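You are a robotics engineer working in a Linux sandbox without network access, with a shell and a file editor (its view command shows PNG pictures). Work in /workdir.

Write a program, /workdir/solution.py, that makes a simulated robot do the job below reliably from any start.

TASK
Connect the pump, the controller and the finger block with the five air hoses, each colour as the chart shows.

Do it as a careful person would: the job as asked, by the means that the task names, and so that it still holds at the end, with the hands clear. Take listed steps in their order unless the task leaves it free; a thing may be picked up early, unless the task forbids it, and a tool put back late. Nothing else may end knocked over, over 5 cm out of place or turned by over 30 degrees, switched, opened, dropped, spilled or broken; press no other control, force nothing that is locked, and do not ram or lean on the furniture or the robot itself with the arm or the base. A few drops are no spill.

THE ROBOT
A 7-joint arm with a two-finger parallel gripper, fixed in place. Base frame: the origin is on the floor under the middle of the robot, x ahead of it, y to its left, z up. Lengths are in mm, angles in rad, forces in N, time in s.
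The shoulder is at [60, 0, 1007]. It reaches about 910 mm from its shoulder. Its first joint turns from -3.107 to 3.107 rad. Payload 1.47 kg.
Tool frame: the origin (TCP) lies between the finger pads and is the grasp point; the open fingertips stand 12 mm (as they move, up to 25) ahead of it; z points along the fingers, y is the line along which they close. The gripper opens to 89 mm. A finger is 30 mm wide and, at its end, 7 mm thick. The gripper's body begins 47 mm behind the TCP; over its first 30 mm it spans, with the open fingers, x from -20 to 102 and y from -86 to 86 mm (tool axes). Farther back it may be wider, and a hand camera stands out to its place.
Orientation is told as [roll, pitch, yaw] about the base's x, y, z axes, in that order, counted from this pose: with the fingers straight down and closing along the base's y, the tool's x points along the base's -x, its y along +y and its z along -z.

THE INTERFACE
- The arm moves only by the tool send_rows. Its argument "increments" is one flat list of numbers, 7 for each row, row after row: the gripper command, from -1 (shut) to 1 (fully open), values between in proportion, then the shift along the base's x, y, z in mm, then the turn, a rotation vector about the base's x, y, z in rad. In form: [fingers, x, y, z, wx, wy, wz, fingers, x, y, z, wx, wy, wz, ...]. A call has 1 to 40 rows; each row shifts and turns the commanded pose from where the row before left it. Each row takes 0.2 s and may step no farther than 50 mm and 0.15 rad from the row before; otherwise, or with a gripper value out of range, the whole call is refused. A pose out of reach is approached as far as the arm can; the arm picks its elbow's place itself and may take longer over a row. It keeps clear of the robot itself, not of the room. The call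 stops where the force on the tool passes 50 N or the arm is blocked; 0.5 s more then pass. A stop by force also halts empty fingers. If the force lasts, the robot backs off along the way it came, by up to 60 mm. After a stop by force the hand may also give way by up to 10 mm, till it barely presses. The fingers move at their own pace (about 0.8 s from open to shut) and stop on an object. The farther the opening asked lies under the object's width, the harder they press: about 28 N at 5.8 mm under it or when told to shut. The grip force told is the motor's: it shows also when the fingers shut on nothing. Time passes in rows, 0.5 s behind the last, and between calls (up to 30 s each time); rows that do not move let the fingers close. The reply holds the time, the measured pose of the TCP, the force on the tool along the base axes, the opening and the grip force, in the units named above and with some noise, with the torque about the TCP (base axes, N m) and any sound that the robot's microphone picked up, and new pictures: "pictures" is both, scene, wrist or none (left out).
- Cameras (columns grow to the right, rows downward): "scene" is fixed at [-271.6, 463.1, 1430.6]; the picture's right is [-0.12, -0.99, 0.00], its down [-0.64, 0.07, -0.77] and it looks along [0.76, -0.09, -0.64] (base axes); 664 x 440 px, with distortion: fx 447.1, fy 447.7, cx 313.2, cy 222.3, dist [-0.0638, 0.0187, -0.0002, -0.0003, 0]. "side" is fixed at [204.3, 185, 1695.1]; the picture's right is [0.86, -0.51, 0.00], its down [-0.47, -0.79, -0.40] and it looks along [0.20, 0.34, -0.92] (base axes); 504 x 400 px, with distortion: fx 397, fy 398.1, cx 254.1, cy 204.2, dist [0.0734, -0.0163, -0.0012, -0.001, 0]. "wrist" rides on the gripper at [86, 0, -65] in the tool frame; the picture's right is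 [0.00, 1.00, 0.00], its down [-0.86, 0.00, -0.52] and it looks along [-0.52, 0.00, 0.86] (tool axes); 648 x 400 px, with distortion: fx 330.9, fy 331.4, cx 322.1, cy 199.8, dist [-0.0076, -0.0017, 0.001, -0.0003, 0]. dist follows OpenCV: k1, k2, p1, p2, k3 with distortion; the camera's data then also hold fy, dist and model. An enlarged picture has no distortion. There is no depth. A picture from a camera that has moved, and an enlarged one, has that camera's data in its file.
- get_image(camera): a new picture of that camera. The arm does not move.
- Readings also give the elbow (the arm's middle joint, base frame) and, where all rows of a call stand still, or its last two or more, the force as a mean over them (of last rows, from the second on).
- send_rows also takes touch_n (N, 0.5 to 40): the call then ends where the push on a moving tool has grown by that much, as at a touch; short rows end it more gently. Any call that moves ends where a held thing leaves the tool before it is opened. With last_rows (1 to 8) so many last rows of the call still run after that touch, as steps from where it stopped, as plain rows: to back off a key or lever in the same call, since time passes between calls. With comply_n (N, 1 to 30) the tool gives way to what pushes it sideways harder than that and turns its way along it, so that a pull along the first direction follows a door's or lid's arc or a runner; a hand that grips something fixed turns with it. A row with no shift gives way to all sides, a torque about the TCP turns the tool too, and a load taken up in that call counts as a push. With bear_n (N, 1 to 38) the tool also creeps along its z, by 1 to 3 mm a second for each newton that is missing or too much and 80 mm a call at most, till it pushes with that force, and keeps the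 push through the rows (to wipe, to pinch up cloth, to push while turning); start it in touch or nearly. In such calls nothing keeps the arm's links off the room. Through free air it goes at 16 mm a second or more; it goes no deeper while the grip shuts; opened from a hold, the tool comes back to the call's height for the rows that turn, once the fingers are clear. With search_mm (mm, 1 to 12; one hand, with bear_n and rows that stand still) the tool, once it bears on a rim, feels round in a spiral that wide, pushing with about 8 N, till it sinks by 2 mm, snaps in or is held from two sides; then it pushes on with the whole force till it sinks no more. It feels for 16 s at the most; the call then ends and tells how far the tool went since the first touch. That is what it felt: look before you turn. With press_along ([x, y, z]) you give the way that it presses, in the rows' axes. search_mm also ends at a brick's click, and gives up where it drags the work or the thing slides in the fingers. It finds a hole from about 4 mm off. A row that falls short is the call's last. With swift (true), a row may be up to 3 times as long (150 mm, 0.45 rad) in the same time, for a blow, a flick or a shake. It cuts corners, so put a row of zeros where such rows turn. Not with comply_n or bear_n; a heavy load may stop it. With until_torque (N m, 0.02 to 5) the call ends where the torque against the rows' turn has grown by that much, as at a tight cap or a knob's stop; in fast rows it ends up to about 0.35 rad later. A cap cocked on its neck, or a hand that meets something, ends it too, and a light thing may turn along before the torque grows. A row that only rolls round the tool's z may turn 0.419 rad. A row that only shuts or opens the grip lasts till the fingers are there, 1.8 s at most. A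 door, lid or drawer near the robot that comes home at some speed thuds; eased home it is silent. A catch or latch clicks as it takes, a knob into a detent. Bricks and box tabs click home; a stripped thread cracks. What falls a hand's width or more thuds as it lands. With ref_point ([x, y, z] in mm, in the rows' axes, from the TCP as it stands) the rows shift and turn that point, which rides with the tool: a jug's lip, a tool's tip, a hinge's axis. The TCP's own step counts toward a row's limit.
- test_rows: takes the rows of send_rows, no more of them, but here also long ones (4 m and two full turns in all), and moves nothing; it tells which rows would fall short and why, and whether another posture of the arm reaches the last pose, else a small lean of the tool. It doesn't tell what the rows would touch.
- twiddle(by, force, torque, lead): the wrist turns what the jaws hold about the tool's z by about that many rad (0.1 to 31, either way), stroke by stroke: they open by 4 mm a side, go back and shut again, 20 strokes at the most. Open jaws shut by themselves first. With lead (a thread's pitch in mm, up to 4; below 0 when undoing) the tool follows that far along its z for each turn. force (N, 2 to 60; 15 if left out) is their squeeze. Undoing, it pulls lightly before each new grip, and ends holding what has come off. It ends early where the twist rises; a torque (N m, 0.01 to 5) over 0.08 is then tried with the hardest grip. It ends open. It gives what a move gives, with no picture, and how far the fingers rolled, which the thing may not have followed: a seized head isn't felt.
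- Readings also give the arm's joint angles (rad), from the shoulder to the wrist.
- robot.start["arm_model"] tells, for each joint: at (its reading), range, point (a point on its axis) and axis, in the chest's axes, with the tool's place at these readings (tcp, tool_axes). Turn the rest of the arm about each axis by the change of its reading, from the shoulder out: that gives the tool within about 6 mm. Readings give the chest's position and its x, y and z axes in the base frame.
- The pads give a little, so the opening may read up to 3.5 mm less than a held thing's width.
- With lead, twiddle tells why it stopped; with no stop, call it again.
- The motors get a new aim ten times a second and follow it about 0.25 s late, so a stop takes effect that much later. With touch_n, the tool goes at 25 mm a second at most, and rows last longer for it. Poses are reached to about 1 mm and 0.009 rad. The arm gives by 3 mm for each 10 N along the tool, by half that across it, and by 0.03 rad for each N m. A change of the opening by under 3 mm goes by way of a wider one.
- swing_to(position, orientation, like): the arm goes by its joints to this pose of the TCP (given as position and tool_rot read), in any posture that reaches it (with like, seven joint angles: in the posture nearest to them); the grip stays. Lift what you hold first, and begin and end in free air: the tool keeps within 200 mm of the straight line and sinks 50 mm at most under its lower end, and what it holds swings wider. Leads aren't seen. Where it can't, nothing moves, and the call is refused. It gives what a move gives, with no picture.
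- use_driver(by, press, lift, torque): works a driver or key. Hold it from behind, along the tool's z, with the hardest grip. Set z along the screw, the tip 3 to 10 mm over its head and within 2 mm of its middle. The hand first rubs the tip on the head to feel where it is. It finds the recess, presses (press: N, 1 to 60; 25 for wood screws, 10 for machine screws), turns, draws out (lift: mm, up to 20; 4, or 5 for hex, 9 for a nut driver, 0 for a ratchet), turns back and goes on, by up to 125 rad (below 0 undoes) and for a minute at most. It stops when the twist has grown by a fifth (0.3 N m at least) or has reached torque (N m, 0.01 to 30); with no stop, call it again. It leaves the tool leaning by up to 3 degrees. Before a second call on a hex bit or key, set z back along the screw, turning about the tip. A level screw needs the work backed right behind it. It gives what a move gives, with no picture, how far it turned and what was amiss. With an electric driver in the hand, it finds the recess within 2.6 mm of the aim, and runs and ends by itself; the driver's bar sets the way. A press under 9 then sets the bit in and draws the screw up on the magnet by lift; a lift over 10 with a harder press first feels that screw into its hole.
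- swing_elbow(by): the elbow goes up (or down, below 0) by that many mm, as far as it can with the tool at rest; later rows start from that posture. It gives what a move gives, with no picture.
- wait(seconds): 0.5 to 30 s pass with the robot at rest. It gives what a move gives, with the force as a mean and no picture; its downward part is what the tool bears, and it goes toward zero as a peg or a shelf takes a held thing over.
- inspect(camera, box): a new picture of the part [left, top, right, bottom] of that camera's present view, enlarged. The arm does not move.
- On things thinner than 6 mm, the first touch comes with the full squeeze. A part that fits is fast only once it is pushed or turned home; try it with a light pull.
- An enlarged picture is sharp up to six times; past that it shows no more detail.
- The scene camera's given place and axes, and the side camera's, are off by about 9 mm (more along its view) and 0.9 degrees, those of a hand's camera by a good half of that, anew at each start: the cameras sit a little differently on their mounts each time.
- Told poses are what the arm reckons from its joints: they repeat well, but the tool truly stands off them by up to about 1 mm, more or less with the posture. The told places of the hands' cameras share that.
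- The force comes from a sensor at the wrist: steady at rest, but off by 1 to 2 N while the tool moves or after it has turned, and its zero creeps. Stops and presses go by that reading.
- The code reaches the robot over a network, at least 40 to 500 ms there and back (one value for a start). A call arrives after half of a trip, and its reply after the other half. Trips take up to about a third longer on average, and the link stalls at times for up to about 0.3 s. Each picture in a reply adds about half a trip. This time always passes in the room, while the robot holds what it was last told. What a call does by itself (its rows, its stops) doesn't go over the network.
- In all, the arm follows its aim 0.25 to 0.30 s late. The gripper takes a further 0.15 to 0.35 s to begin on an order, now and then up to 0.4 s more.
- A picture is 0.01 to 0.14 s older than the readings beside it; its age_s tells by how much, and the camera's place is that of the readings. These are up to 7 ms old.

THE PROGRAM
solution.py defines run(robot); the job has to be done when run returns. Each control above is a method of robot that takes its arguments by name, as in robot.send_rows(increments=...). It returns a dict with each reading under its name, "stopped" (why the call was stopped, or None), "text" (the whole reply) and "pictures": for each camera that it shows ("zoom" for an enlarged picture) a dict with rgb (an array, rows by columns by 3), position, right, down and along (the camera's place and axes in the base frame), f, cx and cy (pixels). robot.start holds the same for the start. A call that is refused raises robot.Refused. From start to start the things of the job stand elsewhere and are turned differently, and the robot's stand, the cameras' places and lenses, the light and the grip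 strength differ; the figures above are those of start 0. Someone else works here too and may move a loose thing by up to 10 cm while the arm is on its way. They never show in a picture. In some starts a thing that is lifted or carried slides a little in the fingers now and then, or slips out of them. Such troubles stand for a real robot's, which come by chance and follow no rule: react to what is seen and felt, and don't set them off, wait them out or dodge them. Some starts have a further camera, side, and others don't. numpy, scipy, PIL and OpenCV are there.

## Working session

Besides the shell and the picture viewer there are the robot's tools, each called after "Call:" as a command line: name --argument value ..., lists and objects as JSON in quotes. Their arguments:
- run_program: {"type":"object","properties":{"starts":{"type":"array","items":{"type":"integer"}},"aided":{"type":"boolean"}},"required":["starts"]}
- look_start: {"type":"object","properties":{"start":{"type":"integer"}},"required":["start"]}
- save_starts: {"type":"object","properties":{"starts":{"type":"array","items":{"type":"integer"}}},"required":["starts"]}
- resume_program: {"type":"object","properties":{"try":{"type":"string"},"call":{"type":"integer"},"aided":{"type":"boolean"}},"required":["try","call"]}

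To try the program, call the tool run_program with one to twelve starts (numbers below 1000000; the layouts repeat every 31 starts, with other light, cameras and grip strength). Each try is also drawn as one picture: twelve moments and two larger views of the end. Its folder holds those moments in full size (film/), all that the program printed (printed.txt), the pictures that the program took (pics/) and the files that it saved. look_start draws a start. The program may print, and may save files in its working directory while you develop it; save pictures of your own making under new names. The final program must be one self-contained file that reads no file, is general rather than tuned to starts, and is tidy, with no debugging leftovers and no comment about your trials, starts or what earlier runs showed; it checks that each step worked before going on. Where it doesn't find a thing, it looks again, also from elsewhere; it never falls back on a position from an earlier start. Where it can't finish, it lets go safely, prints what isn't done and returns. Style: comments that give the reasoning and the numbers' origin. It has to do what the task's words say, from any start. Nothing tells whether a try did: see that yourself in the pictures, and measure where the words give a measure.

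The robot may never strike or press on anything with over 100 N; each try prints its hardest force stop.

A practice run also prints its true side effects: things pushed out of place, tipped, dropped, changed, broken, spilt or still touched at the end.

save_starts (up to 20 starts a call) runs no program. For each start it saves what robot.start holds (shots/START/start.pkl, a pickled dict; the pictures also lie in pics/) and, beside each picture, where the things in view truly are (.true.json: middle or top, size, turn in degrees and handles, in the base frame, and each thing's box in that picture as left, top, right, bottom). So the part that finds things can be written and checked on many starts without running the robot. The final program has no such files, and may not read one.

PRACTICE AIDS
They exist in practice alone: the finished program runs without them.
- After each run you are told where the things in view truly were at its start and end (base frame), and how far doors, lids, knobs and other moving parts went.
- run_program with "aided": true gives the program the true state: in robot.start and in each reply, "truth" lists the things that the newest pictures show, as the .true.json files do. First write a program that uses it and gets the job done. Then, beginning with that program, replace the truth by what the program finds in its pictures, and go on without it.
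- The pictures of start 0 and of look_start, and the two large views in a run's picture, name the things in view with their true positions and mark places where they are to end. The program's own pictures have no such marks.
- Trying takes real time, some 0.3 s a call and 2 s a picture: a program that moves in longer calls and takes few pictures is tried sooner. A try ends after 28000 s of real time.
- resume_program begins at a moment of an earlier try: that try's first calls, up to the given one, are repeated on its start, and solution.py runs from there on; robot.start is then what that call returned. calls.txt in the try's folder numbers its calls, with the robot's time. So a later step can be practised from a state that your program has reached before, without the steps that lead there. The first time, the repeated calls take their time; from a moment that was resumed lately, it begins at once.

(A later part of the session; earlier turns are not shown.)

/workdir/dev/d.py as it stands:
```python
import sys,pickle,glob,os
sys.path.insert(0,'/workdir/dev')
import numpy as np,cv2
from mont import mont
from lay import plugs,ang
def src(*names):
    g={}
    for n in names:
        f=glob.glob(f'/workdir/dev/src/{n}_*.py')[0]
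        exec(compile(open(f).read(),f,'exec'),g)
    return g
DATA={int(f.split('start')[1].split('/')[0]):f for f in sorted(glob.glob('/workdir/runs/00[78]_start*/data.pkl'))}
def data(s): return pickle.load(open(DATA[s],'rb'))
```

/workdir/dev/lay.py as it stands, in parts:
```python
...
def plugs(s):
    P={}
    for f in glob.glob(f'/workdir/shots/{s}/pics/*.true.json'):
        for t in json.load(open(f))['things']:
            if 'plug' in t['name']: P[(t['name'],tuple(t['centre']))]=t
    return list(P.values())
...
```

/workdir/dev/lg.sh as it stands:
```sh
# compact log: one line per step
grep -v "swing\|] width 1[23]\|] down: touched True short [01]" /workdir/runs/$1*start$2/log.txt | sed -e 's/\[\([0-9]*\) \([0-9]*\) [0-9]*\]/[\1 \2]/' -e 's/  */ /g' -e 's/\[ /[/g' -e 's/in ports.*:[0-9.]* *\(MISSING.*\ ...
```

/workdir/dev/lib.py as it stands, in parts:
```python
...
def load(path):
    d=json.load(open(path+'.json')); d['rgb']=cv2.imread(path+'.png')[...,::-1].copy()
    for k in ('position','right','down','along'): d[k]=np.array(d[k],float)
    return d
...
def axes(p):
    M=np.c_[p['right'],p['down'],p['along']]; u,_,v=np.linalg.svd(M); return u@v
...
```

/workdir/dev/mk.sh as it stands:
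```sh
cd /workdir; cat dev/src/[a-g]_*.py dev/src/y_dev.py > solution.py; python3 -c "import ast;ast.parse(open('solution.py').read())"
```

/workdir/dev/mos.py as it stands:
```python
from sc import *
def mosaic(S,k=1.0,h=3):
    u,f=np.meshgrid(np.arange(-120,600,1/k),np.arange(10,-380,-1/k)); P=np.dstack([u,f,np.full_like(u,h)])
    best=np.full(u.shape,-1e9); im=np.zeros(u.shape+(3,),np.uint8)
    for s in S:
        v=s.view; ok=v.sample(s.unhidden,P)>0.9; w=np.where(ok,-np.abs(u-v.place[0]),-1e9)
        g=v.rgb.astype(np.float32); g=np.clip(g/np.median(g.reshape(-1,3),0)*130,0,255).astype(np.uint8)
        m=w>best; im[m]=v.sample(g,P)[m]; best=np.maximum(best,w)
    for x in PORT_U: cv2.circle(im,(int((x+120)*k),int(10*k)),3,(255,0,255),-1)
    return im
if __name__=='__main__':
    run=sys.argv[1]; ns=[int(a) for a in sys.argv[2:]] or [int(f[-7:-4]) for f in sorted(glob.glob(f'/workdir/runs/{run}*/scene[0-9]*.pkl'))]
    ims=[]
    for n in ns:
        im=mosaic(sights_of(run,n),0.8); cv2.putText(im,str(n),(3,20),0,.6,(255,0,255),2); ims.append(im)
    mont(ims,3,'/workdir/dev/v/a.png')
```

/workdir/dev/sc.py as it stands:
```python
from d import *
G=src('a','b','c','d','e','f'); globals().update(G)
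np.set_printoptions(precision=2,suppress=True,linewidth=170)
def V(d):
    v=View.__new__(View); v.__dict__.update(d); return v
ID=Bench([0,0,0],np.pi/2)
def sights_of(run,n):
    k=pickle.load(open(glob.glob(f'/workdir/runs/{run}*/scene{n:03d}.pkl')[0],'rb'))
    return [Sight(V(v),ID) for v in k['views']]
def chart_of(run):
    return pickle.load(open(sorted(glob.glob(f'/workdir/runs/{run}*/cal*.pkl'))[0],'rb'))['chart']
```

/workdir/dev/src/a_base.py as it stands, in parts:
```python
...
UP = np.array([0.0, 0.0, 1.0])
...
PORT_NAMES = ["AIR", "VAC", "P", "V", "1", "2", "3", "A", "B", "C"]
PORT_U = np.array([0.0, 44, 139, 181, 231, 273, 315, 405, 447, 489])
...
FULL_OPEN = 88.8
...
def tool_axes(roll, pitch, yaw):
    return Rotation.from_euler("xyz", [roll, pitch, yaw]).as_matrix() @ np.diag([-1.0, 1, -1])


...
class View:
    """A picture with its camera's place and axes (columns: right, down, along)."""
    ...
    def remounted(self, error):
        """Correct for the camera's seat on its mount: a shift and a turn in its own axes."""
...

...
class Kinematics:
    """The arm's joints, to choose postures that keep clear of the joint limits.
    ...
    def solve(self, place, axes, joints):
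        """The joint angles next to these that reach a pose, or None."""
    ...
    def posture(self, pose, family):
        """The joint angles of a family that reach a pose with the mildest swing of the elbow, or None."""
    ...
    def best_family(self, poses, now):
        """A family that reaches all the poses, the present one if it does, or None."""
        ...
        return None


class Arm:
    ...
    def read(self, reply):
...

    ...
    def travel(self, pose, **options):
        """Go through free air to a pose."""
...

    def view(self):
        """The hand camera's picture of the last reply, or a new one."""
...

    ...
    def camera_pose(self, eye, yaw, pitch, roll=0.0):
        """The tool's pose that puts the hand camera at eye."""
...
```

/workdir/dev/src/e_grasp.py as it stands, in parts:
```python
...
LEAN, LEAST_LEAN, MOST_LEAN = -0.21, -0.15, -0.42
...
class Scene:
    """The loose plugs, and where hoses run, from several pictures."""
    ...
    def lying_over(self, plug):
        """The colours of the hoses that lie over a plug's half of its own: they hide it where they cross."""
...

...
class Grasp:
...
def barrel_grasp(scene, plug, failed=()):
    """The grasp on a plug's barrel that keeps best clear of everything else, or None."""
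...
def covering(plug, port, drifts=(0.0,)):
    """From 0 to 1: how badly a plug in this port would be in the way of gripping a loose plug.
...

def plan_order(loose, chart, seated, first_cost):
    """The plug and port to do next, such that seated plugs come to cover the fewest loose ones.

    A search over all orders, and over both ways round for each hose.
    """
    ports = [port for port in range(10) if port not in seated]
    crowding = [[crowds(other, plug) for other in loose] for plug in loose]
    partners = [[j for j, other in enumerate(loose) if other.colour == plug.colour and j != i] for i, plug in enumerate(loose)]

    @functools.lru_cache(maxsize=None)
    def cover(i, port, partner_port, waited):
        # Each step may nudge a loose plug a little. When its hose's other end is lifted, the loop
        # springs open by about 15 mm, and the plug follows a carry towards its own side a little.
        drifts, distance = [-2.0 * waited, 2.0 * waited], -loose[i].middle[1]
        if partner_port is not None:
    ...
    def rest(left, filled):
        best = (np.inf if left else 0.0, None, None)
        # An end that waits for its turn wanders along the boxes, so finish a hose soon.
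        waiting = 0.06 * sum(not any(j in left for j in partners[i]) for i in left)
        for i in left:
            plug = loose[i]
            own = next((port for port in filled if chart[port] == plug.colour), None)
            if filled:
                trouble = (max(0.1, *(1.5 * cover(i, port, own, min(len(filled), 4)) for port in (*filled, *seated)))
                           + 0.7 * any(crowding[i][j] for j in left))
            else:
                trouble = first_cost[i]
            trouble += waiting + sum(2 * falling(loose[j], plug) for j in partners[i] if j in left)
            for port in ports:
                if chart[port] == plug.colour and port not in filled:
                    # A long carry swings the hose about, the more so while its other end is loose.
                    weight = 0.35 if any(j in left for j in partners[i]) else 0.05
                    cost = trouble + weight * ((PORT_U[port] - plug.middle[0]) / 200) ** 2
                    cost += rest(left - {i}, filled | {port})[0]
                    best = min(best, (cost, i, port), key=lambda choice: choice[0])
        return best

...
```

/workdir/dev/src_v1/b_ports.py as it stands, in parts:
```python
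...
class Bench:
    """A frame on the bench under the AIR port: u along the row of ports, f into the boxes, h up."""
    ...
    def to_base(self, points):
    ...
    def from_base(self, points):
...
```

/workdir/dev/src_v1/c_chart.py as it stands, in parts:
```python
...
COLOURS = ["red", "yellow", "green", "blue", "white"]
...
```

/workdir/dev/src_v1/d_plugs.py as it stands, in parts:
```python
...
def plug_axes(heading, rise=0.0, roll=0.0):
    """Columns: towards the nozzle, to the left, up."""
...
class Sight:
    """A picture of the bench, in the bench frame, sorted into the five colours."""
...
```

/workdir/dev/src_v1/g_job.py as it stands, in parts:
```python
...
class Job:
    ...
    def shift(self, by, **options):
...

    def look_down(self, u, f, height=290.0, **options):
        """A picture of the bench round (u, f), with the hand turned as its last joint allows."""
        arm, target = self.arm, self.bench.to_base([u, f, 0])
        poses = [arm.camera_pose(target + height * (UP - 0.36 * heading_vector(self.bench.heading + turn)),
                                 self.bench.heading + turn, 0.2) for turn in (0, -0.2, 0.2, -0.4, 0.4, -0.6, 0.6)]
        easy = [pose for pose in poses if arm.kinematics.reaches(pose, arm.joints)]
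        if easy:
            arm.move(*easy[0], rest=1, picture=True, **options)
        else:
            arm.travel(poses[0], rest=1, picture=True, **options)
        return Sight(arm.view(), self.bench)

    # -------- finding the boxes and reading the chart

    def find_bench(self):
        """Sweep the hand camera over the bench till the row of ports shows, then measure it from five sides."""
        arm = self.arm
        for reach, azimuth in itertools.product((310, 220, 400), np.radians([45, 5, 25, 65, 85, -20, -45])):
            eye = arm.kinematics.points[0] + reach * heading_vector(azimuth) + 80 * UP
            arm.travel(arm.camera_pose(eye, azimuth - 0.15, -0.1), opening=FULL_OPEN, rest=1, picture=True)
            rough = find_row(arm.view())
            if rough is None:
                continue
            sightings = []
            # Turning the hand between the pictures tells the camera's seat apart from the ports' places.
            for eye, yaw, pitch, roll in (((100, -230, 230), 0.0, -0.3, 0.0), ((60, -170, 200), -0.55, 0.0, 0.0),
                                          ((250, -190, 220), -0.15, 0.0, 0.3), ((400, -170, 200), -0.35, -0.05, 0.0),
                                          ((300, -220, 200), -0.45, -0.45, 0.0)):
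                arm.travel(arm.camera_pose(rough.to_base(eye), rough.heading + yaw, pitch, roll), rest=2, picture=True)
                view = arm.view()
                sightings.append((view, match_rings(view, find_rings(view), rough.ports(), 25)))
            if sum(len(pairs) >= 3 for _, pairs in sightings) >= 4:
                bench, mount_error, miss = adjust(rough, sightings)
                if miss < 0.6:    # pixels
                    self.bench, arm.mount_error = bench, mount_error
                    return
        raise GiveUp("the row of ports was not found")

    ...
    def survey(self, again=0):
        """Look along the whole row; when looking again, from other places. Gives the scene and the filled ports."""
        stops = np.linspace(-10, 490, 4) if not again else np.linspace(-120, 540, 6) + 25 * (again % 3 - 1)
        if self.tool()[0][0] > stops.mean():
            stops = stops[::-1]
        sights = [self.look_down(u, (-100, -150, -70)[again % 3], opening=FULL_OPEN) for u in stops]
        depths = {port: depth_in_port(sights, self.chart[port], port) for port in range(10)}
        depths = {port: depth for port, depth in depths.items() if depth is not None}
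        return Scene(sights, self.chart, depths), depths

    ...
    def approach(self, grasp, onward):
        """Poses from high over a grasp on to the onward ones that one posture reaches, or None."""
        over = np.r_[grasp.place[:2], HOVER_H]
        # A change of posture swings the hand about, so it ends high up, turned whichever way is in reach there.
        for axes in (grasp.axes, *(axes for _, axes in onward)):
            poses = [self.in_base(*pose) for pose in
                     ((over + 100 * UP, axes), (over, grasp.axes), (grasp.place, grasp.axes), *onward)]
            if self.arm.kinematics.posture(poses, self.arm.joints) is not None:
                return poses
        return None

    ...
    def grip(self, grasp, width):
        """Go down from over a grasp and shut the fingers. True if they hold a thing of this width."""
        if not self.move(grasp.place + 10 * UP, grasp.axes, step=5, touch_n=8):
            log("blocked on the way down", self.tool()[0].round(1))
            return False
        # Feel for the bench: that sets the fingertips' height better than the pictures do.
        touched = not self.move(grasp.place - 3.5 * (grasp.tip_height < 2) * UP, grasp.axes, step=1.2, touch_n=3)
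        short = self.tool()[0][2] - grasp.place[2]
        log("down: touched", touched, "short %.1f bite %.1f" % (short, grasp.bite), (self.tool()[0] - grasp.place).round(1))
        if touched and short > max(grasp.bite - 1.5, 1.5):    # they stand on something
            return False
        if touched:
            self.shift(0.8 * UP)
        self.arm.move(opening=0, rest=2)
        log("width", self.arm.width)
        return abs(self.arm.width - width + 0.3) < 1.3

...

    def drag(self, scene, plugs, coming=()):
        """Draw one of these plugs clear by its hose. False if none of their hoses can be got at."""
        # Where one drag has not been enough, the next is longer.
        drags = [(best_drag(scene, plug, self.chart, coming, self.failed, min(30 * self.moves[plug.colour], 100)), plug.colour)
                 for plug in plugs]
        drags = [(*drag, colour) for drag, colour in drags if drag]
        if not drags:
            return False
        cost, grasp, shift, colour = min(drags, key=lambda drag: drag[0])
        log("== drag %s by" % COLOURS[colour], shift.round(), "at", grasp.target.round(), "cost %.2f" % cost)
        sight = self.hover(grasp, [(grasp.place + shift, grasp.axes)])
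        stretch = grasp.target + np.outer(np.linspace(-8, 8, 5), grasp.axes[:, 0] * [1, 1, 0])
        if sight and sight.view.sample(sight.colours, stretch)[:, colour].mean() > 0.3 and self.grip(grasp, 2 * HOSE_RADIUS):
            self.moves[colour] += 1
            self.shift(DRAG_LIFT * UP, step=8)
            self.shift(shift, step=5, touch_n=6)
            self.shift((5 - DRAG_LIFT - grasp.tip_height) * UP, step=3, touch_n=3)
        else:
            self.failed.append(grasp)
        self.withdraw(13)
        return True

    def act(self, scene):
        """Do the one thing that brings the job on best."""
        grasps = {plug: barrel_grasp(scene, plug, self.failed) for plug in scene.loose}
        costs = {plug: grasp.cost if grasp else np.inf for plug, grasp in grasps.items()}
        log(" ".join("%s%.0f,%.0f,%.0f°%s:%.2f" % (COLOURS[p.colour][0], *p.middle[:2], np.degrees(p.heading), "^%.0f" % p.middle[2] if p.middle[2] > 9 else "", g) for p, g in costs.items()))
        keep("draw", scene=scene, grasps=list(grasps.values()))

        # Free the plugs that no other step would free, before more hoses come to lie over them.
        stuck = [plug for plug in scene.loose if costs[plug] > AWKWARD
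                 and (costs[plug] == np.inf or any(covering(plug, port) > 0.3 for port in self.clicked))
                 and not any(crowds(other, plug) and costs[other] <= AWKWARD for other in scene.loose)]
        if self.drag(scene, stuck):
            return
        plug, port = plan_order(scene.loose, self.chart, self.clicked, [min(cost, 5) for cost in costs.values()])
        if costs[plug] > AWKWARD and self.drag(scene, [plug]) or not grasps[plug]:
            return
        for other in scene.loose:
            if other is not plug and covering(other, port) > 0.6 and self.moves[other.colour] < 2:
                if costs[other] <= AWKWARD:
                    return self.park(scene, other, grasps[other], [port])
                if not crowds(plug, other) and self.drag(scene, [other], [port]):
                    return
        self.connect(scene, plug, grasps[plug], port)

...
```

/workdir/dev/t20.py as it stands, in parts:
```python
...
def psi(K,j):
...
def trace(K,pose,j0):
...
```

View /workdir/dev/v/a.png

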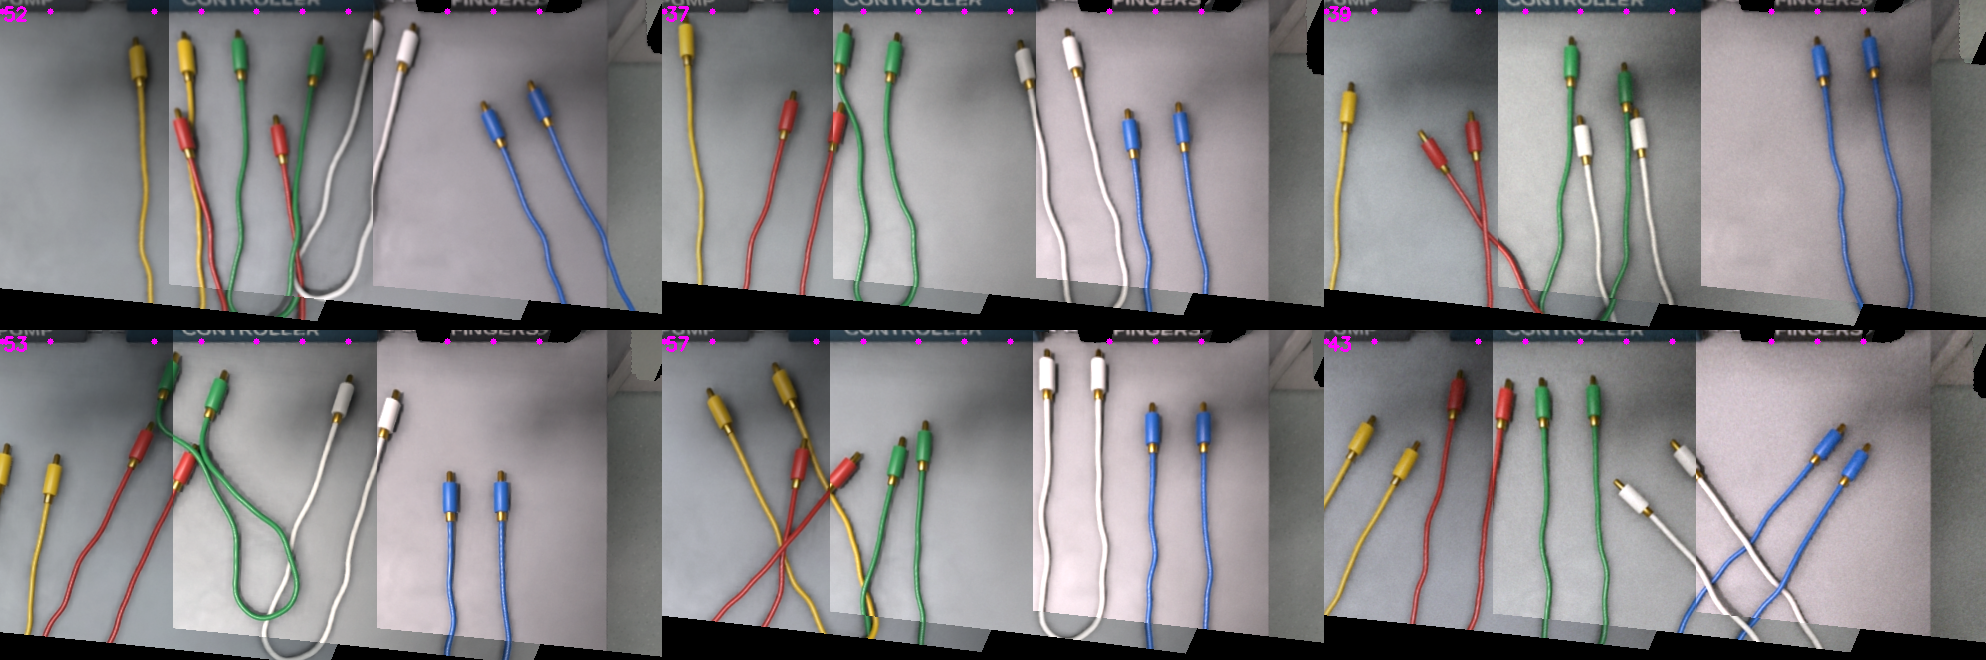

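```bash
cd /workdir/dev; python3 - <<'E'
p='src/e_grasp.py'; s=open(p).read()
s=s.replace('''def plan_order(loose, chart, seated, first_cost):''','''def plan_order(scene, chart, seated, first_cost):''')
s=s.replace('''    ports = [port for port in range(10) if port not in seated]
    crowding''','''    loose, ports = scene.loose, [port for port in range(10) if port not in seated]
    over = [scene.lying_over(plug) for plug in loose]
    crowding''')
s=s.replace('''            for port in ports:
                if chart[port] == plug.colour and port not in filled:
                    # A long carry swings the hose about, the more so while its other end is loose.
                    weight = 0.35 if any(j in left for j in partners[i]) else 0.05
                    cost = trouble + weight * ((PORT_U[port] - plug.middle[0]) / 200) ** 2
''','''            first_end = any(j in left for j in partners[i])
            free = [port for port in ports if chart[port] == plug.colour and port not in filled]
            for port in free:
                # A long carry swings the hose about, and with it the loose hoses that lie on it.
                way = abs(PORT_U[port] - plug.middle[0]) / 200
                cost = trouble + (0.3 if first_end else 0.05) * way ** 2
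                cost += 0.3 * (0.3 + way) * any(loose[j].colour in over[i] for j in left)
                # Ends that change sides twist the loop, which then hooks other hoses.
                if first_end and (plug.middle[0] < loose[partners[i][0]].middle[0]) != (port == free[0]):
                    cost += 0.4
''')
s=s.replace('''                    cost += rest(left - {i}, filled | {port})[0]
                    best = min(best, (cost, i, port), key=lambda choice: choice[0])
''','''                cost += rest(left - {i}, filled | {port})[0]
                best = min(best, (cost, i, port), key=lambda choice: choice[0])
''')
open(p,'w').write(s)

p='src/g_job.py'; s=open(p).read()
a=s.index('    def look_down('); b=s.index('    # -------- finding the boxes')
s=s[:a]+'''    def look_down(self, u, f):
        """A picture of the bench round (u, f), from 290 mm up."""
        pose = self.arm.camera_pose(self.bench.to_base([u, f - 105, 290]), self.bench.heading, 0.2)
        self.arm.travel(pose, opening=FULL_OPEN, rest=1, picture=True)
        return Sight(self.arm.view(), self.bench)

'''+s[b:]
s=s.replace("self.look_down(u, (-100, -150, -70)[again % 3], opening=FULL_OPEN)","self.look_down(u, (-100, -150, -70)[again % 3])")
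s=s.replace("arm.kinematics.points[0]","arm.kinematics.shoulder")
s=s.replace("self.arm.kinematics.posture(poses, self.arm.joints) is not None","self.arm.kinematics.best_family(poses, self.arm.joints)")
s=s.replace("plan_order(scene.loose, self.chart","plan_order(scene, self.chart")
s=s.replace("self.shift(0.8 * UP)\n","self.shift((0.8 + 0.1 * max(grasp.opening - 26, 0)) * UP)    # fingers grow longer as they shut\n")
s=s.replace('''    def drag(self, scene, plugs, coming=()):
        """Draw one of these plugs clear by its hose. False if none of their hoses can be got at."""''','''    def drag(self, scene, plugs, coming=(), worth=np.inf):
        """Draw one of these plugs clear by its hose. False if there is no way that costs less than it is worth."""''')
s=s.replace("for drag, colour in drags if drag]","for drag, colour in drags if drag and drag[0] < worth]")
s=s.replace("if self.drag(scene, stuck):","if self.drag(scene, stuck, worth=1.3):")
s=s.replace("self.drag(scene, [other], [port]):","self.drag(scene, [other], [port], worth=2.0):")
s=s.replace("self.shift(shift, step=5, touch_n=6)","self.shift(shift, step=3.5, touch_n=5)")
open(p,'w').write(s)
E
cat > t22.py <<'E'
from mos import *
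import time
ch=chart_of('010')
for s in DATA:
    D=data(s); B=Bench(D['origin'],D['heading'])
    S=[Sight(View(r['pictures']['wrist']).remounted(D['mount']),B) for r in D['sur']]
    sc=Scene(S,ch,[]); costs={p:barrel_grasp(sc,p) for p in sc.loose}; costs={p:min(g.cost,5) if g else 5 for p,g in costs.items()}
    seated=[]; txt=''; t0=time.time()
    while sc.loose:
        p,port=plan_order(sc,ch,seated,[costs[p]+1.5*max([covering(p,q) for q in seated]+[0]) for p in sc.loose])
        txt+=' %s%d>%s%s'%(COLOURS[p.colour][0],p.middle[0],PORT_NAMES[port],''.join('!'+COLOURS[o.colour][0] for o in sc.loose if o is not p and covering(o,port)>0.6))
        sc.loose.remove(p); seated.append(port)
        if len(seated)==1: t1=time.time()-t0
    print(s%31,txt,round(t1,1))
E
python3 t22.py; sh mk.sh; echo 2400 > cap.txt
```

```text
4  y35>VAC w332>A g259>2 g216>C!b w311>3 y76>V!r r147>AIR b442>1 b461>B r169>P 4.0
21  y122>VAC r166>AIR y168>V r251>P g215>2!g b445>1 b487>B g285>C w336>3 w368>A 4.2
6  g208>2 b423>1 b469>B g163>C w326>3 w371>A y21>V!r y-24>VAC r112>AIR r157>P 4.1
8  w282>A w232>3 y20>V y-24>VAC r133>P r97>AIR g222>2!g b448>1 b493>B g271>C 4.2
12  w326>A w277>3 g242>2 b455>1 b479>B g197>C y32>VAC!y r117>AIR r163>P y72>V 4.0
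17  g238>C b451>B b406>1!g w337>A w291>3 r105>AIR!y!y r142>P g203>2 y-34>VAC y-11>V 4.1
18  g217>2!g b415>1!g b454>B y35>VAC y81>V w322>3 w368>A g258>C r115>AIR r131>P 4.4
22  g195>C b452>B b407>1 w352>A w308>3 g151>2 y1>VAC!y r125>AIR r167>P y45>V 4.2
26  w394>A w348>3 b443>1!g!g b488>B y50>VAC r163>AIR y108>V r122>P g212>2 g235>C 4.3
27  g226>C g182>2 r146>P y63>V y18>VAC r100>AIR w326>3 w370>A!b!b b426>B b406>1 4.3
28  w327>A w283>3 g196>2 b452>1!g b497>B r106>AIR!y r147>P y64>V g234>C y3>VAC 4.3
29  g234>C b438>B b394>1 w322>A w286>3 g182>2 y73>V y2>VAC r143>P r97>AIR 3.9
```

```bash
cd /workdir; ls dev/stop 2>/dev/null; cat dev/cap.txt; grep -c "best_family" solution.py; grep -n "lying_over\|worth" solution.py | cut -c1-140
```

```text
2400
3
742:    def lying_over(self, plug):
881:    over = [scene.lying_over(plug) for plug in loose]
1345:    def drag(self, scene, plugs, coming=(), worth=np.inf):
1346:        """Draw one of these plugs clear by its hose. False if there is no way that costs less than it is worth."""
1350:        drags = [(*drag, colour) for drag, colour in drags if drag and drag[0] < worth]
1378:        if self.drag(scene, stuck, worth=1.3):
1387:                if not crowds(plug, other) and self.drag(scene, [other], [port], worth=2.0):
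```

Call:
run_program --starts '[94]'

```text
start 94: the program ran to its end; ended at 1370 s after 489 calls; force stops 1, the hardest at 63 N; side effects: none; picture: runs/014_start94/film.png
truly, at the start (base frame, mm): red air hose middle [159.0, 442.0, 743.0]; red hose plug middle [276.0, 514.0, 746.0], turned -68.0 degrees; red hose plug middle [293.0, 471.0, 746.0], turned -68.0 degrees; yellow air hose middle [53.0, 466.0, 743.0]; yellow hose plug middle [170.0, 538.0, 746.0], turned -68.0 degrees; yellow hose plug middle [187.0, 495.0, 746.0], turned -68.0 degrees; blue air hose middle [427.0, 195.0, 743.0]; blue hose plug middle [531.0, 282.0, 746.0], turned -59.0 degrees; blue hose plug middle [552.0, 254.0, 746.0], turned -60.0 degrees; green air hose middle [293.0, 345.0, 743.0]; green hose plug middle [363.0, 463.0, 746.0], turned -40.0 degrees; green hose plug middle [398.0, 433.0, 746.0], turned -40.0 degrees; white air hose middle [318.0, 254.0, 744.0]; white hose plug middle [404.0, 356.0, 748.0], turned 145.0 degrees; white hose plug middle [436.0, 313.0, 746.0], turned 112.0 degrees
truly, at the end (base frame, mm): red air hose middle [234.0, 439.0, 752.0]; red hose plug middle [299.0, 557.0, 747.0], turned -40.0 degrees; red hose plug middle [340.0, 528.0, 785.0], turned -45.0 degrees; yellow air hose middle [212.0, 439.0, 756.0]; yellow hose plug middle [369.0, 498.0, 785.0], turned -46.0 degrees; yellow hose plug middle [84.0, 550.0, 747.0], turned 31.0 degrees; blue air hose middle [401.0, 290.0, 767.0]; blue hose plug middle [405.0, 462.0, 784.0], turned -44.0 degrees; blue hose plug middle [557.0, 310.0, 784.0], turned -45.0 degrees; green air hose middle [415.0, 277.0, 767.0]; green hose plug middle [434.0, 433.0, 785.0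], turned -45.0 degrees; green hose plug middle [587.0, 280.0, 785.0], turned -45.0 degrees; white air hose middle [405.0, 284.0, 767.0]; white hose plug middle [464.0, 403.0, 785.0], turned 135.0 degrees; white hose plug middle [528.0, 340.0, 785.0], turned 135.0 degrees; vent riser middle [20.0, 727.0, 775.0], turned -45.0 degrees
Not done: no way was found to get the remaining plugs in. Not connected: AIR VAC
```

```bash
cd /workdir; sh dev/lg.sh 014 94 250; grep -c swing runs/014_start94/log.txt
```

```text
 | TEXT out of reach, approached as far as the arm can: row 1 (row 1: joint 1 at its end (1 is at the shoulder); short by 44.0 mm and 0.017 rad)
[12 29] r147,-85,-23°:0.10 r105,-67,-22°:0.13 g247,-37,5°:0.11 g202,-41,5°:0.10 b448,-50,-14°:0.13 b483,-55,-15°:0.13 w358,-96,-24°:0.11 w306,-89,11°:0.11 y13,-126,-21°:0.13 y55,-144,-22°:1.04
[12 29] == white 306 -> 3 | hov 0.54 0.27 | STOP stopped in row 7: the held thing left the tool; the commanded pose is now the measured one
[28 77] r146,-84,-23°:0.10 r104,-66,-23°:0.10 g247,-37,5°:0.10 g201,-41,5°:0.10 b482,-55,-15°:0.10 b447,-50,-14°:0.14 w305,-85,9°:0.10 w357,-94,-25°:0.11 y12,-125,-22°:0.10 y54,-143,-22°:0.47
[28 77] == white 305 -> 3 | hov 0.50 0.27 | held [0.41 -0.16 -0.86] [0. -0.085 0.001] 0.80 0.86 | touch [-0. 4.6 -0.1] [0.8 -3.4 1.2] | push 11.3 [snap] False | pull 5.1 N, back 0.1
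[46 127] r146,-85,-23°:0.11 r104,-67,-23°:0.10 g247,-37,5°:0.13 g201,-41,5°:0.11 b447,-50,-14°:0.11 b482,-56,-16°:0.15 w402,-54,-47°:0.11 y12,-125,-22°:0.10 y54,-143,-23°:0.43
[46 127] == white 402 -> A | hov 0.48 0.47 | held [1.49 0.27 -1.26] [0. 0.103 0.005] 0.84 0.90 | touch [-0.1 1.1 0.1] [0.1 0.1 0.2] | held [-0.06 0.01 -0.07] [-0. -0.001 -0.002] 0.80 0.92 | touch [0.2 3.5 0.3] [-0.8 -3.7 -0.9] | push 11.1 [snap] True
[73 189] r146,-85,-23°:0.13 r104,-67,-23°:0.10 g247,-37,5°:0.10 g201,-41,5°:0.10 b482,-55,-15°:0.13 b448,-51,-15°:0.10 y54,-144,-23°:0.40 y12,-125,-22°:0.10
[73 189] == park green 247 -> [350. -45. 6.] 0.0 | hov 0.54 0.60 | STOP the force on the tool passed its limit at 63 N (the readings are from after the stop); the commanded pose is now the measured one
[89 237] r147,-85,-23°:0.11 r104,-67,-23°:0.13 g201,-41,23°:0.11 g353,-47,0°:0.13 b483,-55,-15°:0.13 b448,-51,-14°:0.17 y54,-144,-23°:0.50 y12,-125,-22°:0.11
[89 237] == green 201 -> 2 | hov 0.48 0.57 | held [-0.51 0.35 -0.17] [-0. 0.002 -0. ] 0.77 0.90 | touch [-0.1 4.7 0.1] [-0.7 0.1 -0.4] | push 10.7 [snap] False | pull 4.5 N, back 0.1
[109 287] r146,-85,-23°:0.10 r104,-67,-23°:0.11 g364,-47,-5°:0.10 b482,-55,-16°:0.13 b448,-51,-15°:0.11 y12,-125,-23°:0.10 y54,-143,-22°:0.47
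[109 287] == blue 448 -> 1 | hov 0.53 0.64 | held [0.66 0.01 -0.3 ] [0. -0.002 0.009] 0.81 0.90 | touch [-0.1 4.1 -0. ] [0.4 -3. 0.8] | push 11.0 [snap] True | pull 3.2 N, back 0.0
[128 336] r146,-85,-23°:0.10 r104,-67,-23°:0.11 g370,-46,-9°:0.10 b481,-54,-47°:0.10 y12,-126,-23°:0.10 y54,-143,-22°:0.47
[128 336] == blue 481 -> B | hov 0.49 0.64 | held [1.15 0.08 -0.25] [-0. -0.001 -0.003] 0.79 0.78 | touch [0.1 4.8 -0.6] [-0.8 -3.8 1.2] | push 11.3 [snap] True | pull 3.9 N, back 0.0
[148 383] r146,-85,-23°:0.10 r104,-67,-23°:0.10 g371,-47,-9°:0.10 y54,-143,-22°:0.42 y12,-125,-22°:0.10
[148 383] == green 371 -> C | hov 0.54 0.47 | held [0.63 0.28 -1.89] [0. 0.214 0.003] 0.64 0.89 | touch [-0.2 4.7 -0.7] [-1. -3.3 -1.6] | push 11.5 [snap] False | pull 1.0 N, back -0.1
[168 431] r146,-85,-23°:0.10 r104,-67,-23°:0.11 y12,-126,-23°:0.10 y54,-144,-22°:0.47
[168 431] == park yellow 54 -> [-35. -144. 6.] -0.0 | hov 0.70 0.84
[184 476] r102,-67,-27°:0.13 r146,-85,-23°:0.11 y7,-137,-13°:0.10 y-35,-141,6°:0.10
[184 476] == red 146 -> P | hov 0.57 0.63 | held [1.58 0.24 0.05] [-0. -0.01 0.006] 0.82 0.85 | touch [-0.2 3.7 0.1] [-0.6 -3.2 0.6] | push 11.9 [snap] False | pull 5.0 N, back 0.0
[203 526] r92,-28,2°:0.10 y7,-136,-13°:0.10 y-35,-141,6°:0.10
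[203 526] == yellow 7 -> V | hov 0.57 0.85 | held [1.42 0.07 -0.3 ] [0. 0.002 -0.001] 0.84 0.88 | touch [-0.1 4.6 -0.1] [0.7 -4.1 1.2] | push 11.1 [snap] False | pull 4.1 N, back 0.1
[222 572] r90,-23,7°:0.11 y-9,-127,77°:0.10
[222 572] == yellow -9 -> VAC
[222 572] == park yellow -9 -> [-35. -127. 6.] 0.0 | hov 0.55 0.87
[240 627] r89,-21,7°:0.17 y-44,-144,76°:0.10
[240 627] == yellow -44 -> VAC
[240 627] == park yellow -44 -> [-45. -144. 6.] 0.0 | hov 0.75 0.87
[256 672] r89,-21,6°:0.11 y-50,-155,76°:0.10
[256 672] == yellow -50 -> VAC
[256 672] == park yellow -50 -> [-50. -155. 6.] 0.0 | hov 0.78 0.84 | TEXT out of reach, approached as far as the arm can: row 1 (row 1: the arm is stretched; short by 7.0 mm and 0.017 rad)
[273 725] r89,-21,7°:0.15 y-57,-169,78°:0.10
[273 725] == yellow -57 -> VAC
[273 725] == park yellow -57 -> [-55. -169. 6.] 0.0 | hov 0.65 0.79
[291 780] r89,-21,6°:0.15 y-55,-179,78°:0.11
[291 780] == yellow -55 -> VAC
[291 780] == park yellow -55 -> [-55. -170. 6.] 0.0 | hov 0.70 0.88
[307 826] r89,-21,6°:0.10 y-55,-180,78°:0.11
[307 826] == yellow -55 -> VAC
[307 826] == park yellow -55 -> [-55. -170. 6.] 0.0 | hov 0.71 0.85 | TEXT out of reach, approached as far as the arm can: row 1 (row 1: the arm is stretched; short by 4.0 mm and 0.017 rad)
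[324 875] r89,-21,6°:0.11 y-55,-179,77°:0.10
[324 875] == yellow -55 -> VAC
[324 875] == park yellow -55 -> [-60. -170. 6.] 0.0 | hov 0.67 0.88
[342 933] r89,-20,5°:0.18 y-56,-178,76°:0.11
[342 933] == yellow -56 -> VAC
[342 933] == park yellow -56 -> [-55. -170. 6.] 0.0 | hov 0.72 0.89
[358 979] r89,-21,5°:0.10 y-56,-179,78°:0.11
[358 979] == yellow -56 -> VAC
[358 979] == park yellow -56 -> [-55. -170. 6.] 0.0 | hov 0.78 0.88 | TEXT out of reach, approached as far as the arm can: row 1 (row 1: the arm is stretched; short by 6.0 mm and 0.017 rad)
[375 1030] r89,-21,5°:0.15 y-55,-181,77°:0.10
[375 1030] == yellow -55 -> VAC
[375 1030] == park yellow -55 -> [-55. -170. 6.] 0.0 | hov 0.75 0.85
[393 1086] r89,-20,4°:0.16 y-55,-182,77°:0.10
[393 1086] == yellow -55 -> VAC
[393 1086] == park yellow -55 -> [-55. -170. 6.] 0.0 | hov 0.67 0.89
[409 1133] r89,-20,5°:0.10 y-55,-181,78°:0.10
[409 1133] == yellow -55 -> VAC
[409 1133] == park yellow -55 -> [-55. -170. 6.] 0.0 | hov 0.69 0.87 | STOP stopped in row 8: the held thing left the tool; the commanded pose is now the measured one | TEXT out of reach, approached as far as the arm can: row 3 (row 3: the arm is str
[426 1184] r89,-20,6°:0.14 y-41,-160,70°:0.10
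[426 1184] == yellow -41 -> VAC
[426 1184] == park yellow -41 -> [-40. -160. 6.] 0.0 | hov 0.83 0.88
[444 1238] r89,-20,5°:0.17 y-49,-173,74°:0.10
[444 1238] == yellow -49 -> VAC
[444 1238] == park yellow -49 -> [-50. -170. 6.] 0.0 | hov 0.68 0.88
[460 1284] r89,-20,5°:0.11 y-55,-183,78°:0.11
[460 1284] == yellow -55 -> VAC
[460 1284] == park yellow -55 -> [-55. -170. 6.] 0.0 | hov 0.75 0.88 | TEXT out of reach, approached as far as the arm can: row 1 (row 1: the arm is stretched; short by 6.0 mm and 0.017 rad)
[477 1334] r89,-20,4°:0.11 y-57,-179,77°:0.10
[477 1334] == yellow -57 -> VAC
[477 1334] == park yellow -57 -> [-60. -170. 6.] 0.0 | hov 0.83 0.87 | end
37
```

```bash
cd /workdir; python3 - <<'E'
import re,ast
for l in open('runs/014_start94/replies.txt').readlines()[0:90]:
    n,name,rows=l.split()[:3]
    v=ast.literal_eval(l[l.index('} [')+2:])
    if v[1] and (int(n)<13 or int(n)>72): print(n,name,rows,v[0],[round(x) for x in v[1]],[round(x,2) for x in v[2]],[round(x,2) for x in v[5]],v[3] if v[7] else '',v[6] or '',(v[7] or '')[:50])
E
grep swing runs/014_start94/log.txt | head -12; python3 -c "
import pickle;print(pickle.load(open('/workdir/runs/014_start94/cal007.pkl','rb'))['bench'])"
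```

```text
1 send_rows 7 2.1 [353, 274, 1031] [-0.01, -0.1, 0.64] [1.77, -0.54, -0.82, 2.2, -0.45, 1.26, -2.65]   
2 send_rows 8 4.7 [233, 481, 930] [-0.0, -0.29, 0.77] [2.04, 0.02, -0.77, 2.22, -0.2, 0.65, -2.5]   
3 send_rows 7 7.0 [258, 499, 872] [-0.0, -0.0, 0.22] [1.85, 0.42, -0.73, 1.9, 0.34, 0.95, -2.4]   
4 send_rows 6 11.0 [352, 396, 896] [0.3, 0.0, 0.62] [-0.51, 0.81, 1.52, 2.12, -0.66, 0.96, -2.44]   
5 send_rows 7 13.3 [494, 272, 876] [0.0, -0.05, 0.42] [-0.61, 0.68, 1.35, 2.01, -0.8, 1.05, -2.45]   
6 send_rows 5 15.2 [407, 306, 916] [-0.0, -0.45, 0.32] [-1.14, 0.43, 1.95, 2.46, -1.05, 0.69, -1.91]   
7 swing_to 0 18.8 [373, 332, 1097] [-0.01, -0.9, 0.69] [0.74, -0.6, 0.07, 2.63, -0.29, 0.23, -2.77]   
8 send_rows 2 20.2 [374, 333, 1096] [-0.01, -0.9, 0.69] [0.74, -0.6, 0.07, 2.63, -0.29, 0.23, -2.77]   
9 send_rows 9 23.1 [502, 193, 949] [0.0, 0.2, 0.79] [2.5, -0.6, -1.78, 1.77, -0.6, 1.49, -3.06]   
10 send_rows 5 25.1 [384, 312, 949] [0.0, 0.2, 0.79] [2.65, -0.64, -1.6, 1.9, -0.58, 1.47, -2.69]   
11 send_rows 5 27.9 [266, 427, 950] [0.0, 0.19, 0.78] [3.06, -0.87, -1.55, 1.8, -0.73, 1.56, -2.26]   
12 send_rows 5 29.1 [266, 427, 950] [0.01, 0.19, 0.78] [3.06, -0.87, -1.55, 1.8, -0.73, 1.56, -2.26]   
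73 send_rows 5 188.8 [148, 548, 949] [0.0, 0.2, 0.79] [0.57, 0.76, 1.17, 1.46, -0.54, 1.5, -2.18]   
74 send_rows 10 199.4 [390, 425, 840] [0.0, -0.21, 0.88] [-0.18, 0.65, 1.18, 2.09, -0.93, 0.76, -2.48]   
75 send_rows 13 203.0 [390, 426, 777] [0.0, -0.21, 0.88] [-0.06, 0.74, 1.0, 2.08, -1.08, 0.66, -2.38]   
76 send_rows 12 206.0 [390, 426, 768] [0.0, -0.21, 0.88] [-0.04, 0.76, 0.97, 2.08, -1.11, 0.65, -2.37] [0.3, 0.0, 0.4]  stopped in row 11: the force on the tool changed b
77 send_rows 1 207.0 [390, 425, 769] [-0.0, -0.21, 0.88] [-0.04, 0.76, 0.98, 2.08, -1.11, 0.65, -2.37]   
78 send_rows 3 208.8 [390, 425, 769] [-0.0, -0.21, 0.88] [-0.04, 0.76, 0.98, 2.08, -1.11, 0.65, -2.37]   
79 send_rows 15 212.5 [457, 348, 811] [0.0, -0.21, 0.79] [-0.34, 0.65, 1.1, 2.14, -0.96, 0.67, -2.56]   
80 send_rows 15 216.6 [456, 349, 769] [0.0, -0.21, 0.79] [-0.25, 0.72, 0.97, 2.12, -1.07, 0.6, -2.48] [0.2, -0.2, 0.4]  stopped in row 15: the force on the tool changed b
81 send_rows 2 218.4 [457, 348, 769] [-0.0, -0.21, 0.79] [-0.25, 0.72, 0.97, 2.13, -1.07, 0.6, -2.49]   
82 send_rows 5 220.2 [456, 348, 864] [0.0, -0.21, 0.79] [-0.46, 0.57, 1.25, 2.13, -0.81, 0.75, -2.66]   
83 swing_to 0 223.4 [483, 397, 847] [0.13, 0.79, -1.21] [-0.21, 0.59, 0.87, 2.05, 0.7, 0.5, -1.97] [-7.1, -2.0, 2.9]  the force on the tool passed its limit at 63 N (th
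84 send_rows 17 227.6 [504, 123, 948] [-0.0, 0.2, 0.79] [-0.92, 0.77, 1.58, 1.86, -0.78, 1.57, -3.06]   
85 send_rows 4 229.6 [410, 216, 948] [-0.0, 0.2, 0.79] [-0.85, 0.77, 1.74, 2.04, -0.7, 1.54, -2.77]   
86 send_rows 4 231.4 [317, 310, 948] [-0.0, 0.2, 0.79] [-0.62, 0.69, 1.76, 2.08, -0.59, 1.46, -2.54]   
87 send_rows 4 233.2 [224, 403, 948] [-0.01, 0.2, 0.79] [-0.21, 0.61, 1.6, 1.98, -0.5, 1.4, -2.34]   
88 send_rows 4 235.2 [131, 496, 948] [-0.0, 0.2, 0.79] [0.34, 0.66, 1.34, 1.73, -0.5, 1.41, -2.15]   
89 send_rows 4 237.1 [38, 589, 948] [-0.0, 0.2, 0.79] [0.88, 0.85, 1.12, 1.28, -0.57, 1.53, -2.01]   
90 send_rows 11 248.0 [360, 452, 838] [0.0, -0.21, 1.19] [-0.16, 0.76, 1.24, 2.06, -0.99, 0.81, -2.72]   
[7 19 19] swing [ 0.75 -0.6   0.06  2.64 -0.3   0.22 -2.75]
[21 61 67] swing [ 0.11  0.71  0.4   1.18  2.82 -1.49 -0.28]
[26 74 81] swing [ 1.47  0.25 -0.09  1.76  0.14  1.3  -2.6 ]
[83 223 269] swing [ 0.11  0.71  0.4   1.18  2.82 -1.49 -0.28]
[183 474 635] swing [ 0.11  0.71  0.4   1.18  2.82 -1.49 -0.28]
[199 517 695] swing [ 1.43  0.44 -0.09  1.49  0.15  1.39 -2.62]
[223 580 780] swing [ 1.07  0.79  0.54  1.04  2.88 -1.23 -0.62]
[233 610 815] swing [ 1.64  0.56 -0.12  1.31  0.2   1.43 -2.44]
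[239 626 830] swing [ 0.11  0.71  0.4   1.18  2.82 -1.49 -0.28]
[250 660 874] swing [ 1.49  0.78 -0.09  0.95  0.18  1.58 -2.52]
[257 682 895] swing [ 1.18  0.78  0.51  1.05  2.89 -1.21 -0.52]
[268 715 936] swing [ 1.44  0.44 -0.09  1.48  0.15  1.39 -2.61]Traceback (most recent call last):
  File "<string>", line 2, in <module>
    import pickle;print(pickle.load(open('/workdir/runs/014_start94/cal007.pkl','rb'))['bench'])
                                    ~~~~^^^^^^^^^^^^^^^^^^^^^^^^^^^^^^^^^^^^^^^^^^^^^
FileNotFoundError: [Errno 2] No such file or directory: '/workdir/runs/014_start94/cal007.pkl'
```

```bash
cd /workdir/dev; cat > t23.py <<'E'
from t20 import *
seen=set()
for s in DATA:
    D=data(s); K=Kinematics(D['start']); B=Bench(D['origin'],D['heading']); sh=B.from_base(K.shoulder); key=tuple((sh[:2]/20).round())
    if key in seen: continue
    seen.add(key); print(s,sh.round())
    for name,p in (('AIR',[0,-2,62]),('VAC',[44,-2,62]),('P',[139,-2,62]),('A',[405,-2,62]),('B',[447,-2,62]),('C',[489,-2,62]),('L',[-40,-120,100]),('R',[520,-100,100])):
        pose=(B.to_base(p),B.axes@plug_axes(0)@tool_axes(0,LEAN,0)); o=pose[0]-K.points[0]
        T=trace(K,pose,np.array([np.arctan2(o[1],o[0]),.5,0,1.9,0,.7,np.pi])); ps=np.degrees([psi(K,j) for j in T]); d=np.degrees([j[6]-np.pi for j in T])
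        F=K.solve(*pose,np.array([np.arctan2(o[1],o[0]),.8,0,1.2,np.pi,-1,0]))
        print('  ',name,' '.join('%d: %4.0f %4.0f'%(m,d[abs(ps)<m].min(),d[abs(ps)<m].max()) for m in (45,60,80)),'flip j4',None if F is None else F[[3,5]])
E
python3 t23.py
```

```text
35 [ 266. -582.  268.]Traceback (most recent call last):
  File "/workdir/dev/t23.py", line 9, in <module>
    T=trace(K,pose,np.array([np.arctan2(o[1],o[0]),.5,0,1.9,0,.7,np.pi])); ps=np.degrees([psi(K,j) for j in T]); d=np.degrees([j[6]-np.pi for j in T])
  File "/workdir/dev/t20.py", line 17, in trace
    j0,J=solve7(K,*pose,j0); out=[]
         ~~~~~~^^^^^^^^^^^^
  File "/workdir/dev/t20.py", line 12, in solve7
    t,T,J=K.forward(j); e=np.r_[(pl-t)/100,turn_between(T,ax)]
    ^^^^^
ValueError: too many values to unpack (expected 3)
```

```bash
cd /workdir/dev; sed -i 's/t,T,J=K.forward(j)/t,T,J,_=K.forward(j)/' t20.py; python3 t23.py; python3 - <<'E'
import pickle,numpy as np,sys
sys.path.insert(0,'/workdir/dev')
from sc import *
import json
for s in range(31):
    st=pickle.load(open(f'/workdir/shots/{s}/start.pkl','rb')); P=plugs(s)
    C=np.array([t['centre'] for t in P]); r=np.hypot(C[:,0]-60,C[:,1]); print(s,len(P),'%.0f-%.0f'%(r.min(),r.max()),end=' | ')
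E
```

```text
35 [ 266. -582.  268.]
   AIR 45:   -3   61 60:   -8   65 80:  -11   66 flip j4 None
   VAC 45:   -8   59 60:  -13   62 80:  -18   64 flip j4 [ 0.43 -1.22]
   P 45:  -21   51 60:  -26   55 80:  -30   58 flip j4 [ 1.01 -0.95]
   A 45:  -52   20 60:  -56   25 80:  -59   29 flip j4 [ 0.97 -0.97]
   B 45:  -56   15 60:  -60   20 80:  -62   23 flip j4 [ 0.82 -1.04]
   C 45:  -59    8 60:  -62   13 80:  -64   18 flip j4 None
   L 45:    2   76 60:   -4   80 80:   -8   82 flip j4 [ 1.24 -0.94]
   R 45:  -70    4 60:  -74   10 80:  -77   15 flip j4 [ 1.33 -0.9 ]
52 [ 222. -514.  268.]
   AIR 45:  -12   66 60:  -17   70 80:  -20   72 flip j4 [ 1.27 -0.84]
   VAC 45:  -17   65 60:  -23   68 80:  -26   69 flip j4 [ 1.39 -0.79]
   P 45:  -32   55 60:  -36   58 80:  -39   60 flip j4 [ 1.55 -0.71]
   A 45:  -65   17 60:  -68   22 80:  -69   26 flip j4 [ 1.38 -0.79]
   B 45:  -67   12 60:  -70   17 80:  -72   20 flip j4 [ 1.27 -0.85]
   C 45:  -70    5 60:  -73   10 80:  -75   14 flip j4 [ 1.11 -0.92]
   L 45:   -1   80 60:   -8   84 80:  -12   87 flip j4 [ 1.72 -0.75]
   R 45:  -81   -3 60:  -85    3 80:  -87    9 flip j4 [ 1.52 -0.83]
39 [ 214. -582.  268.]
   AIR 45:   -9   58 60:  -16   62 80:  -19   64 flip j4 [ 0.58 -1.15]
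   VAC 45:  -17   55 60:  -22   59 80:  -25   61 flip j4 [ 0.87 -1.01]
   P 45:  -30   46 60:  -34   50 80:  -36   53 flip j4 [ 1.1 -0.9]
   A 45:  -57   14 60:  -60   19 80:  -62   22 flip j4 [ 0.76 -1.06]
   B 45:  -60    7 60:  -63   12 80:  -65   16 flip j4 None
   C 45:  -62    2 60:  -65    7 80:  -66   10 flip j4 None
   L 45:   -5   71 60:  -11   76 80:  -15   79 flip j4 [ 1.44 -0.85]
   R 45:  -72   -4 60:  -76    3 80:  -79    8 flip j4 [ 1.11 -1.  ]
48 [ 315. -583.  267.]
   AIR 45:    5   61 60:   -1   65 80:   -5   67 flip j4 None
   VAC 45:   -3   62 60:   -8   65 80:  -11   66 flip j4 None
   P 45:  -16   55 60:  -21   59 80:  -24   61 flip j4 [ 0.82 -1.04]
   A 45:  -48   28 60:  -52   32 80:  -54   34 flip j4 [ 1.06 -0.92]
   B 45:  -51   21 60:  -55   26 80:  -58   29 flip j4 [ 0.97 -0.97]
   C 45:  -55   16 60:  -59   21 80:  -61   24 flip j4 [ 0.83 -1.03]
   L 45:    9   77 60:    3   81 80:   -1   83 flip j4 [ 0.95 -1.07]
   R 45:  -65   11 60:  -70   18 80:  -73   22 flip j4 [ 1.46 -0.83]
57 [ 314. -682.  267.]
   AIR 45:   13   44 60:    9   47 80:    5   49 flip j4 None
   VAC 45:    5   44 60:    1   47 80:   -2   50 flip j4 None
   P 45:   -8   42 60:  -13   45 80:  -15   47 flip j4 None
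   A 45:  -36   19 60:  -40   23 80:  -43   25 flip j4 None
   B 45:  -39   13 60:  -43   17 80:  -45   21 flip j4 None
   C 45:  -42    8 60:  -45   13 80:  -47   15 flip j4 None
   L 45:   10   63 60:    5   67 80:    0   70 flip j4 None
   R 45:  -55   11 60:  -59   16 80:  -62   19 flip j4 None
58 [ 165. -633.  267.]
   AIR 45:  -14   48 60:  -19   52 80:  -22   54 flip j4 None
   VAC 45:  -18   45 60:  -23   49 80:  -27   51 flip j4 None
   P 45:  -31   36 60:  -35   40 80:  -38   43 flip j4 None
   A 45:  -53    3 60:  -56    8 80:  -58   12 flip j4 None
   B 45:  -53   -1 60:  -58    3 80:  -59    6 flip j4 None
   C 45:  -54   -9 60:  -57   -4 80:  -59   -0 flip j4 None
   L 45:  -11   64 60:  -17   68 80:  -22   70 flip j4 [ 1.29 -0.9 ]
   R 45:  -68  -11 60:  -72   -5 80:  -74    0 flip j4 None
59 [ 264. -634.  267.]
   AIR 45:   -0   54 60:   -5   57 80:   -9   58 flip j4 None
   VAC 45:   -5   52 60:  -10   55 80:  -15   57 flip j4 None
   P 45:  -18   45 60:  -23   49 80:  -27   51 flip j4 None
   A 45:  -46   16 60:  -50   21 80:  -52   25 flip j4 None
   B 45:  -49   12 60:  -53   16 80:  -55   19 flip j4 None
   C 45:  -52    5 60:  -55   10 80:  -57   14 flip j4 None
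   L 45:    1   70 60:   -4   73 80:   -8   75 flip j4 [ 0.83 -1.12]
   R 45:  -65    4 60:  -68   10 80:  -70   15 flip j4 [ 0.92 -1.07]
0 10 605-654 | 1 10 489-558 | 2 10 486-595 | 3 10 532-581 | 4 10 468-570 | 5 10 589-679 | 6 10 489-623 | 7 10 537-635 | 8 10 465-610 | 9 10 496-708 | 10 10 523-609 | 11 10 489-598 | 12 10 440-551 | 13 10 477-560 | 14 10 532-643 | 15 10 457-641 | 16 10 458-607 | 17 10 475-589 | 18 10 492-575 | 19 10 527-621 | 20 10 514-722 | 21 10 398-505 | 22 10 404-486 | 23 10 513-589 | 24 10 517-608 | 25 10 575-691 | 26 10 581-672 | 27 10 499-610 | 28 10 506-636 | 29 10 447-558 | 30 10 529-647 | 
```

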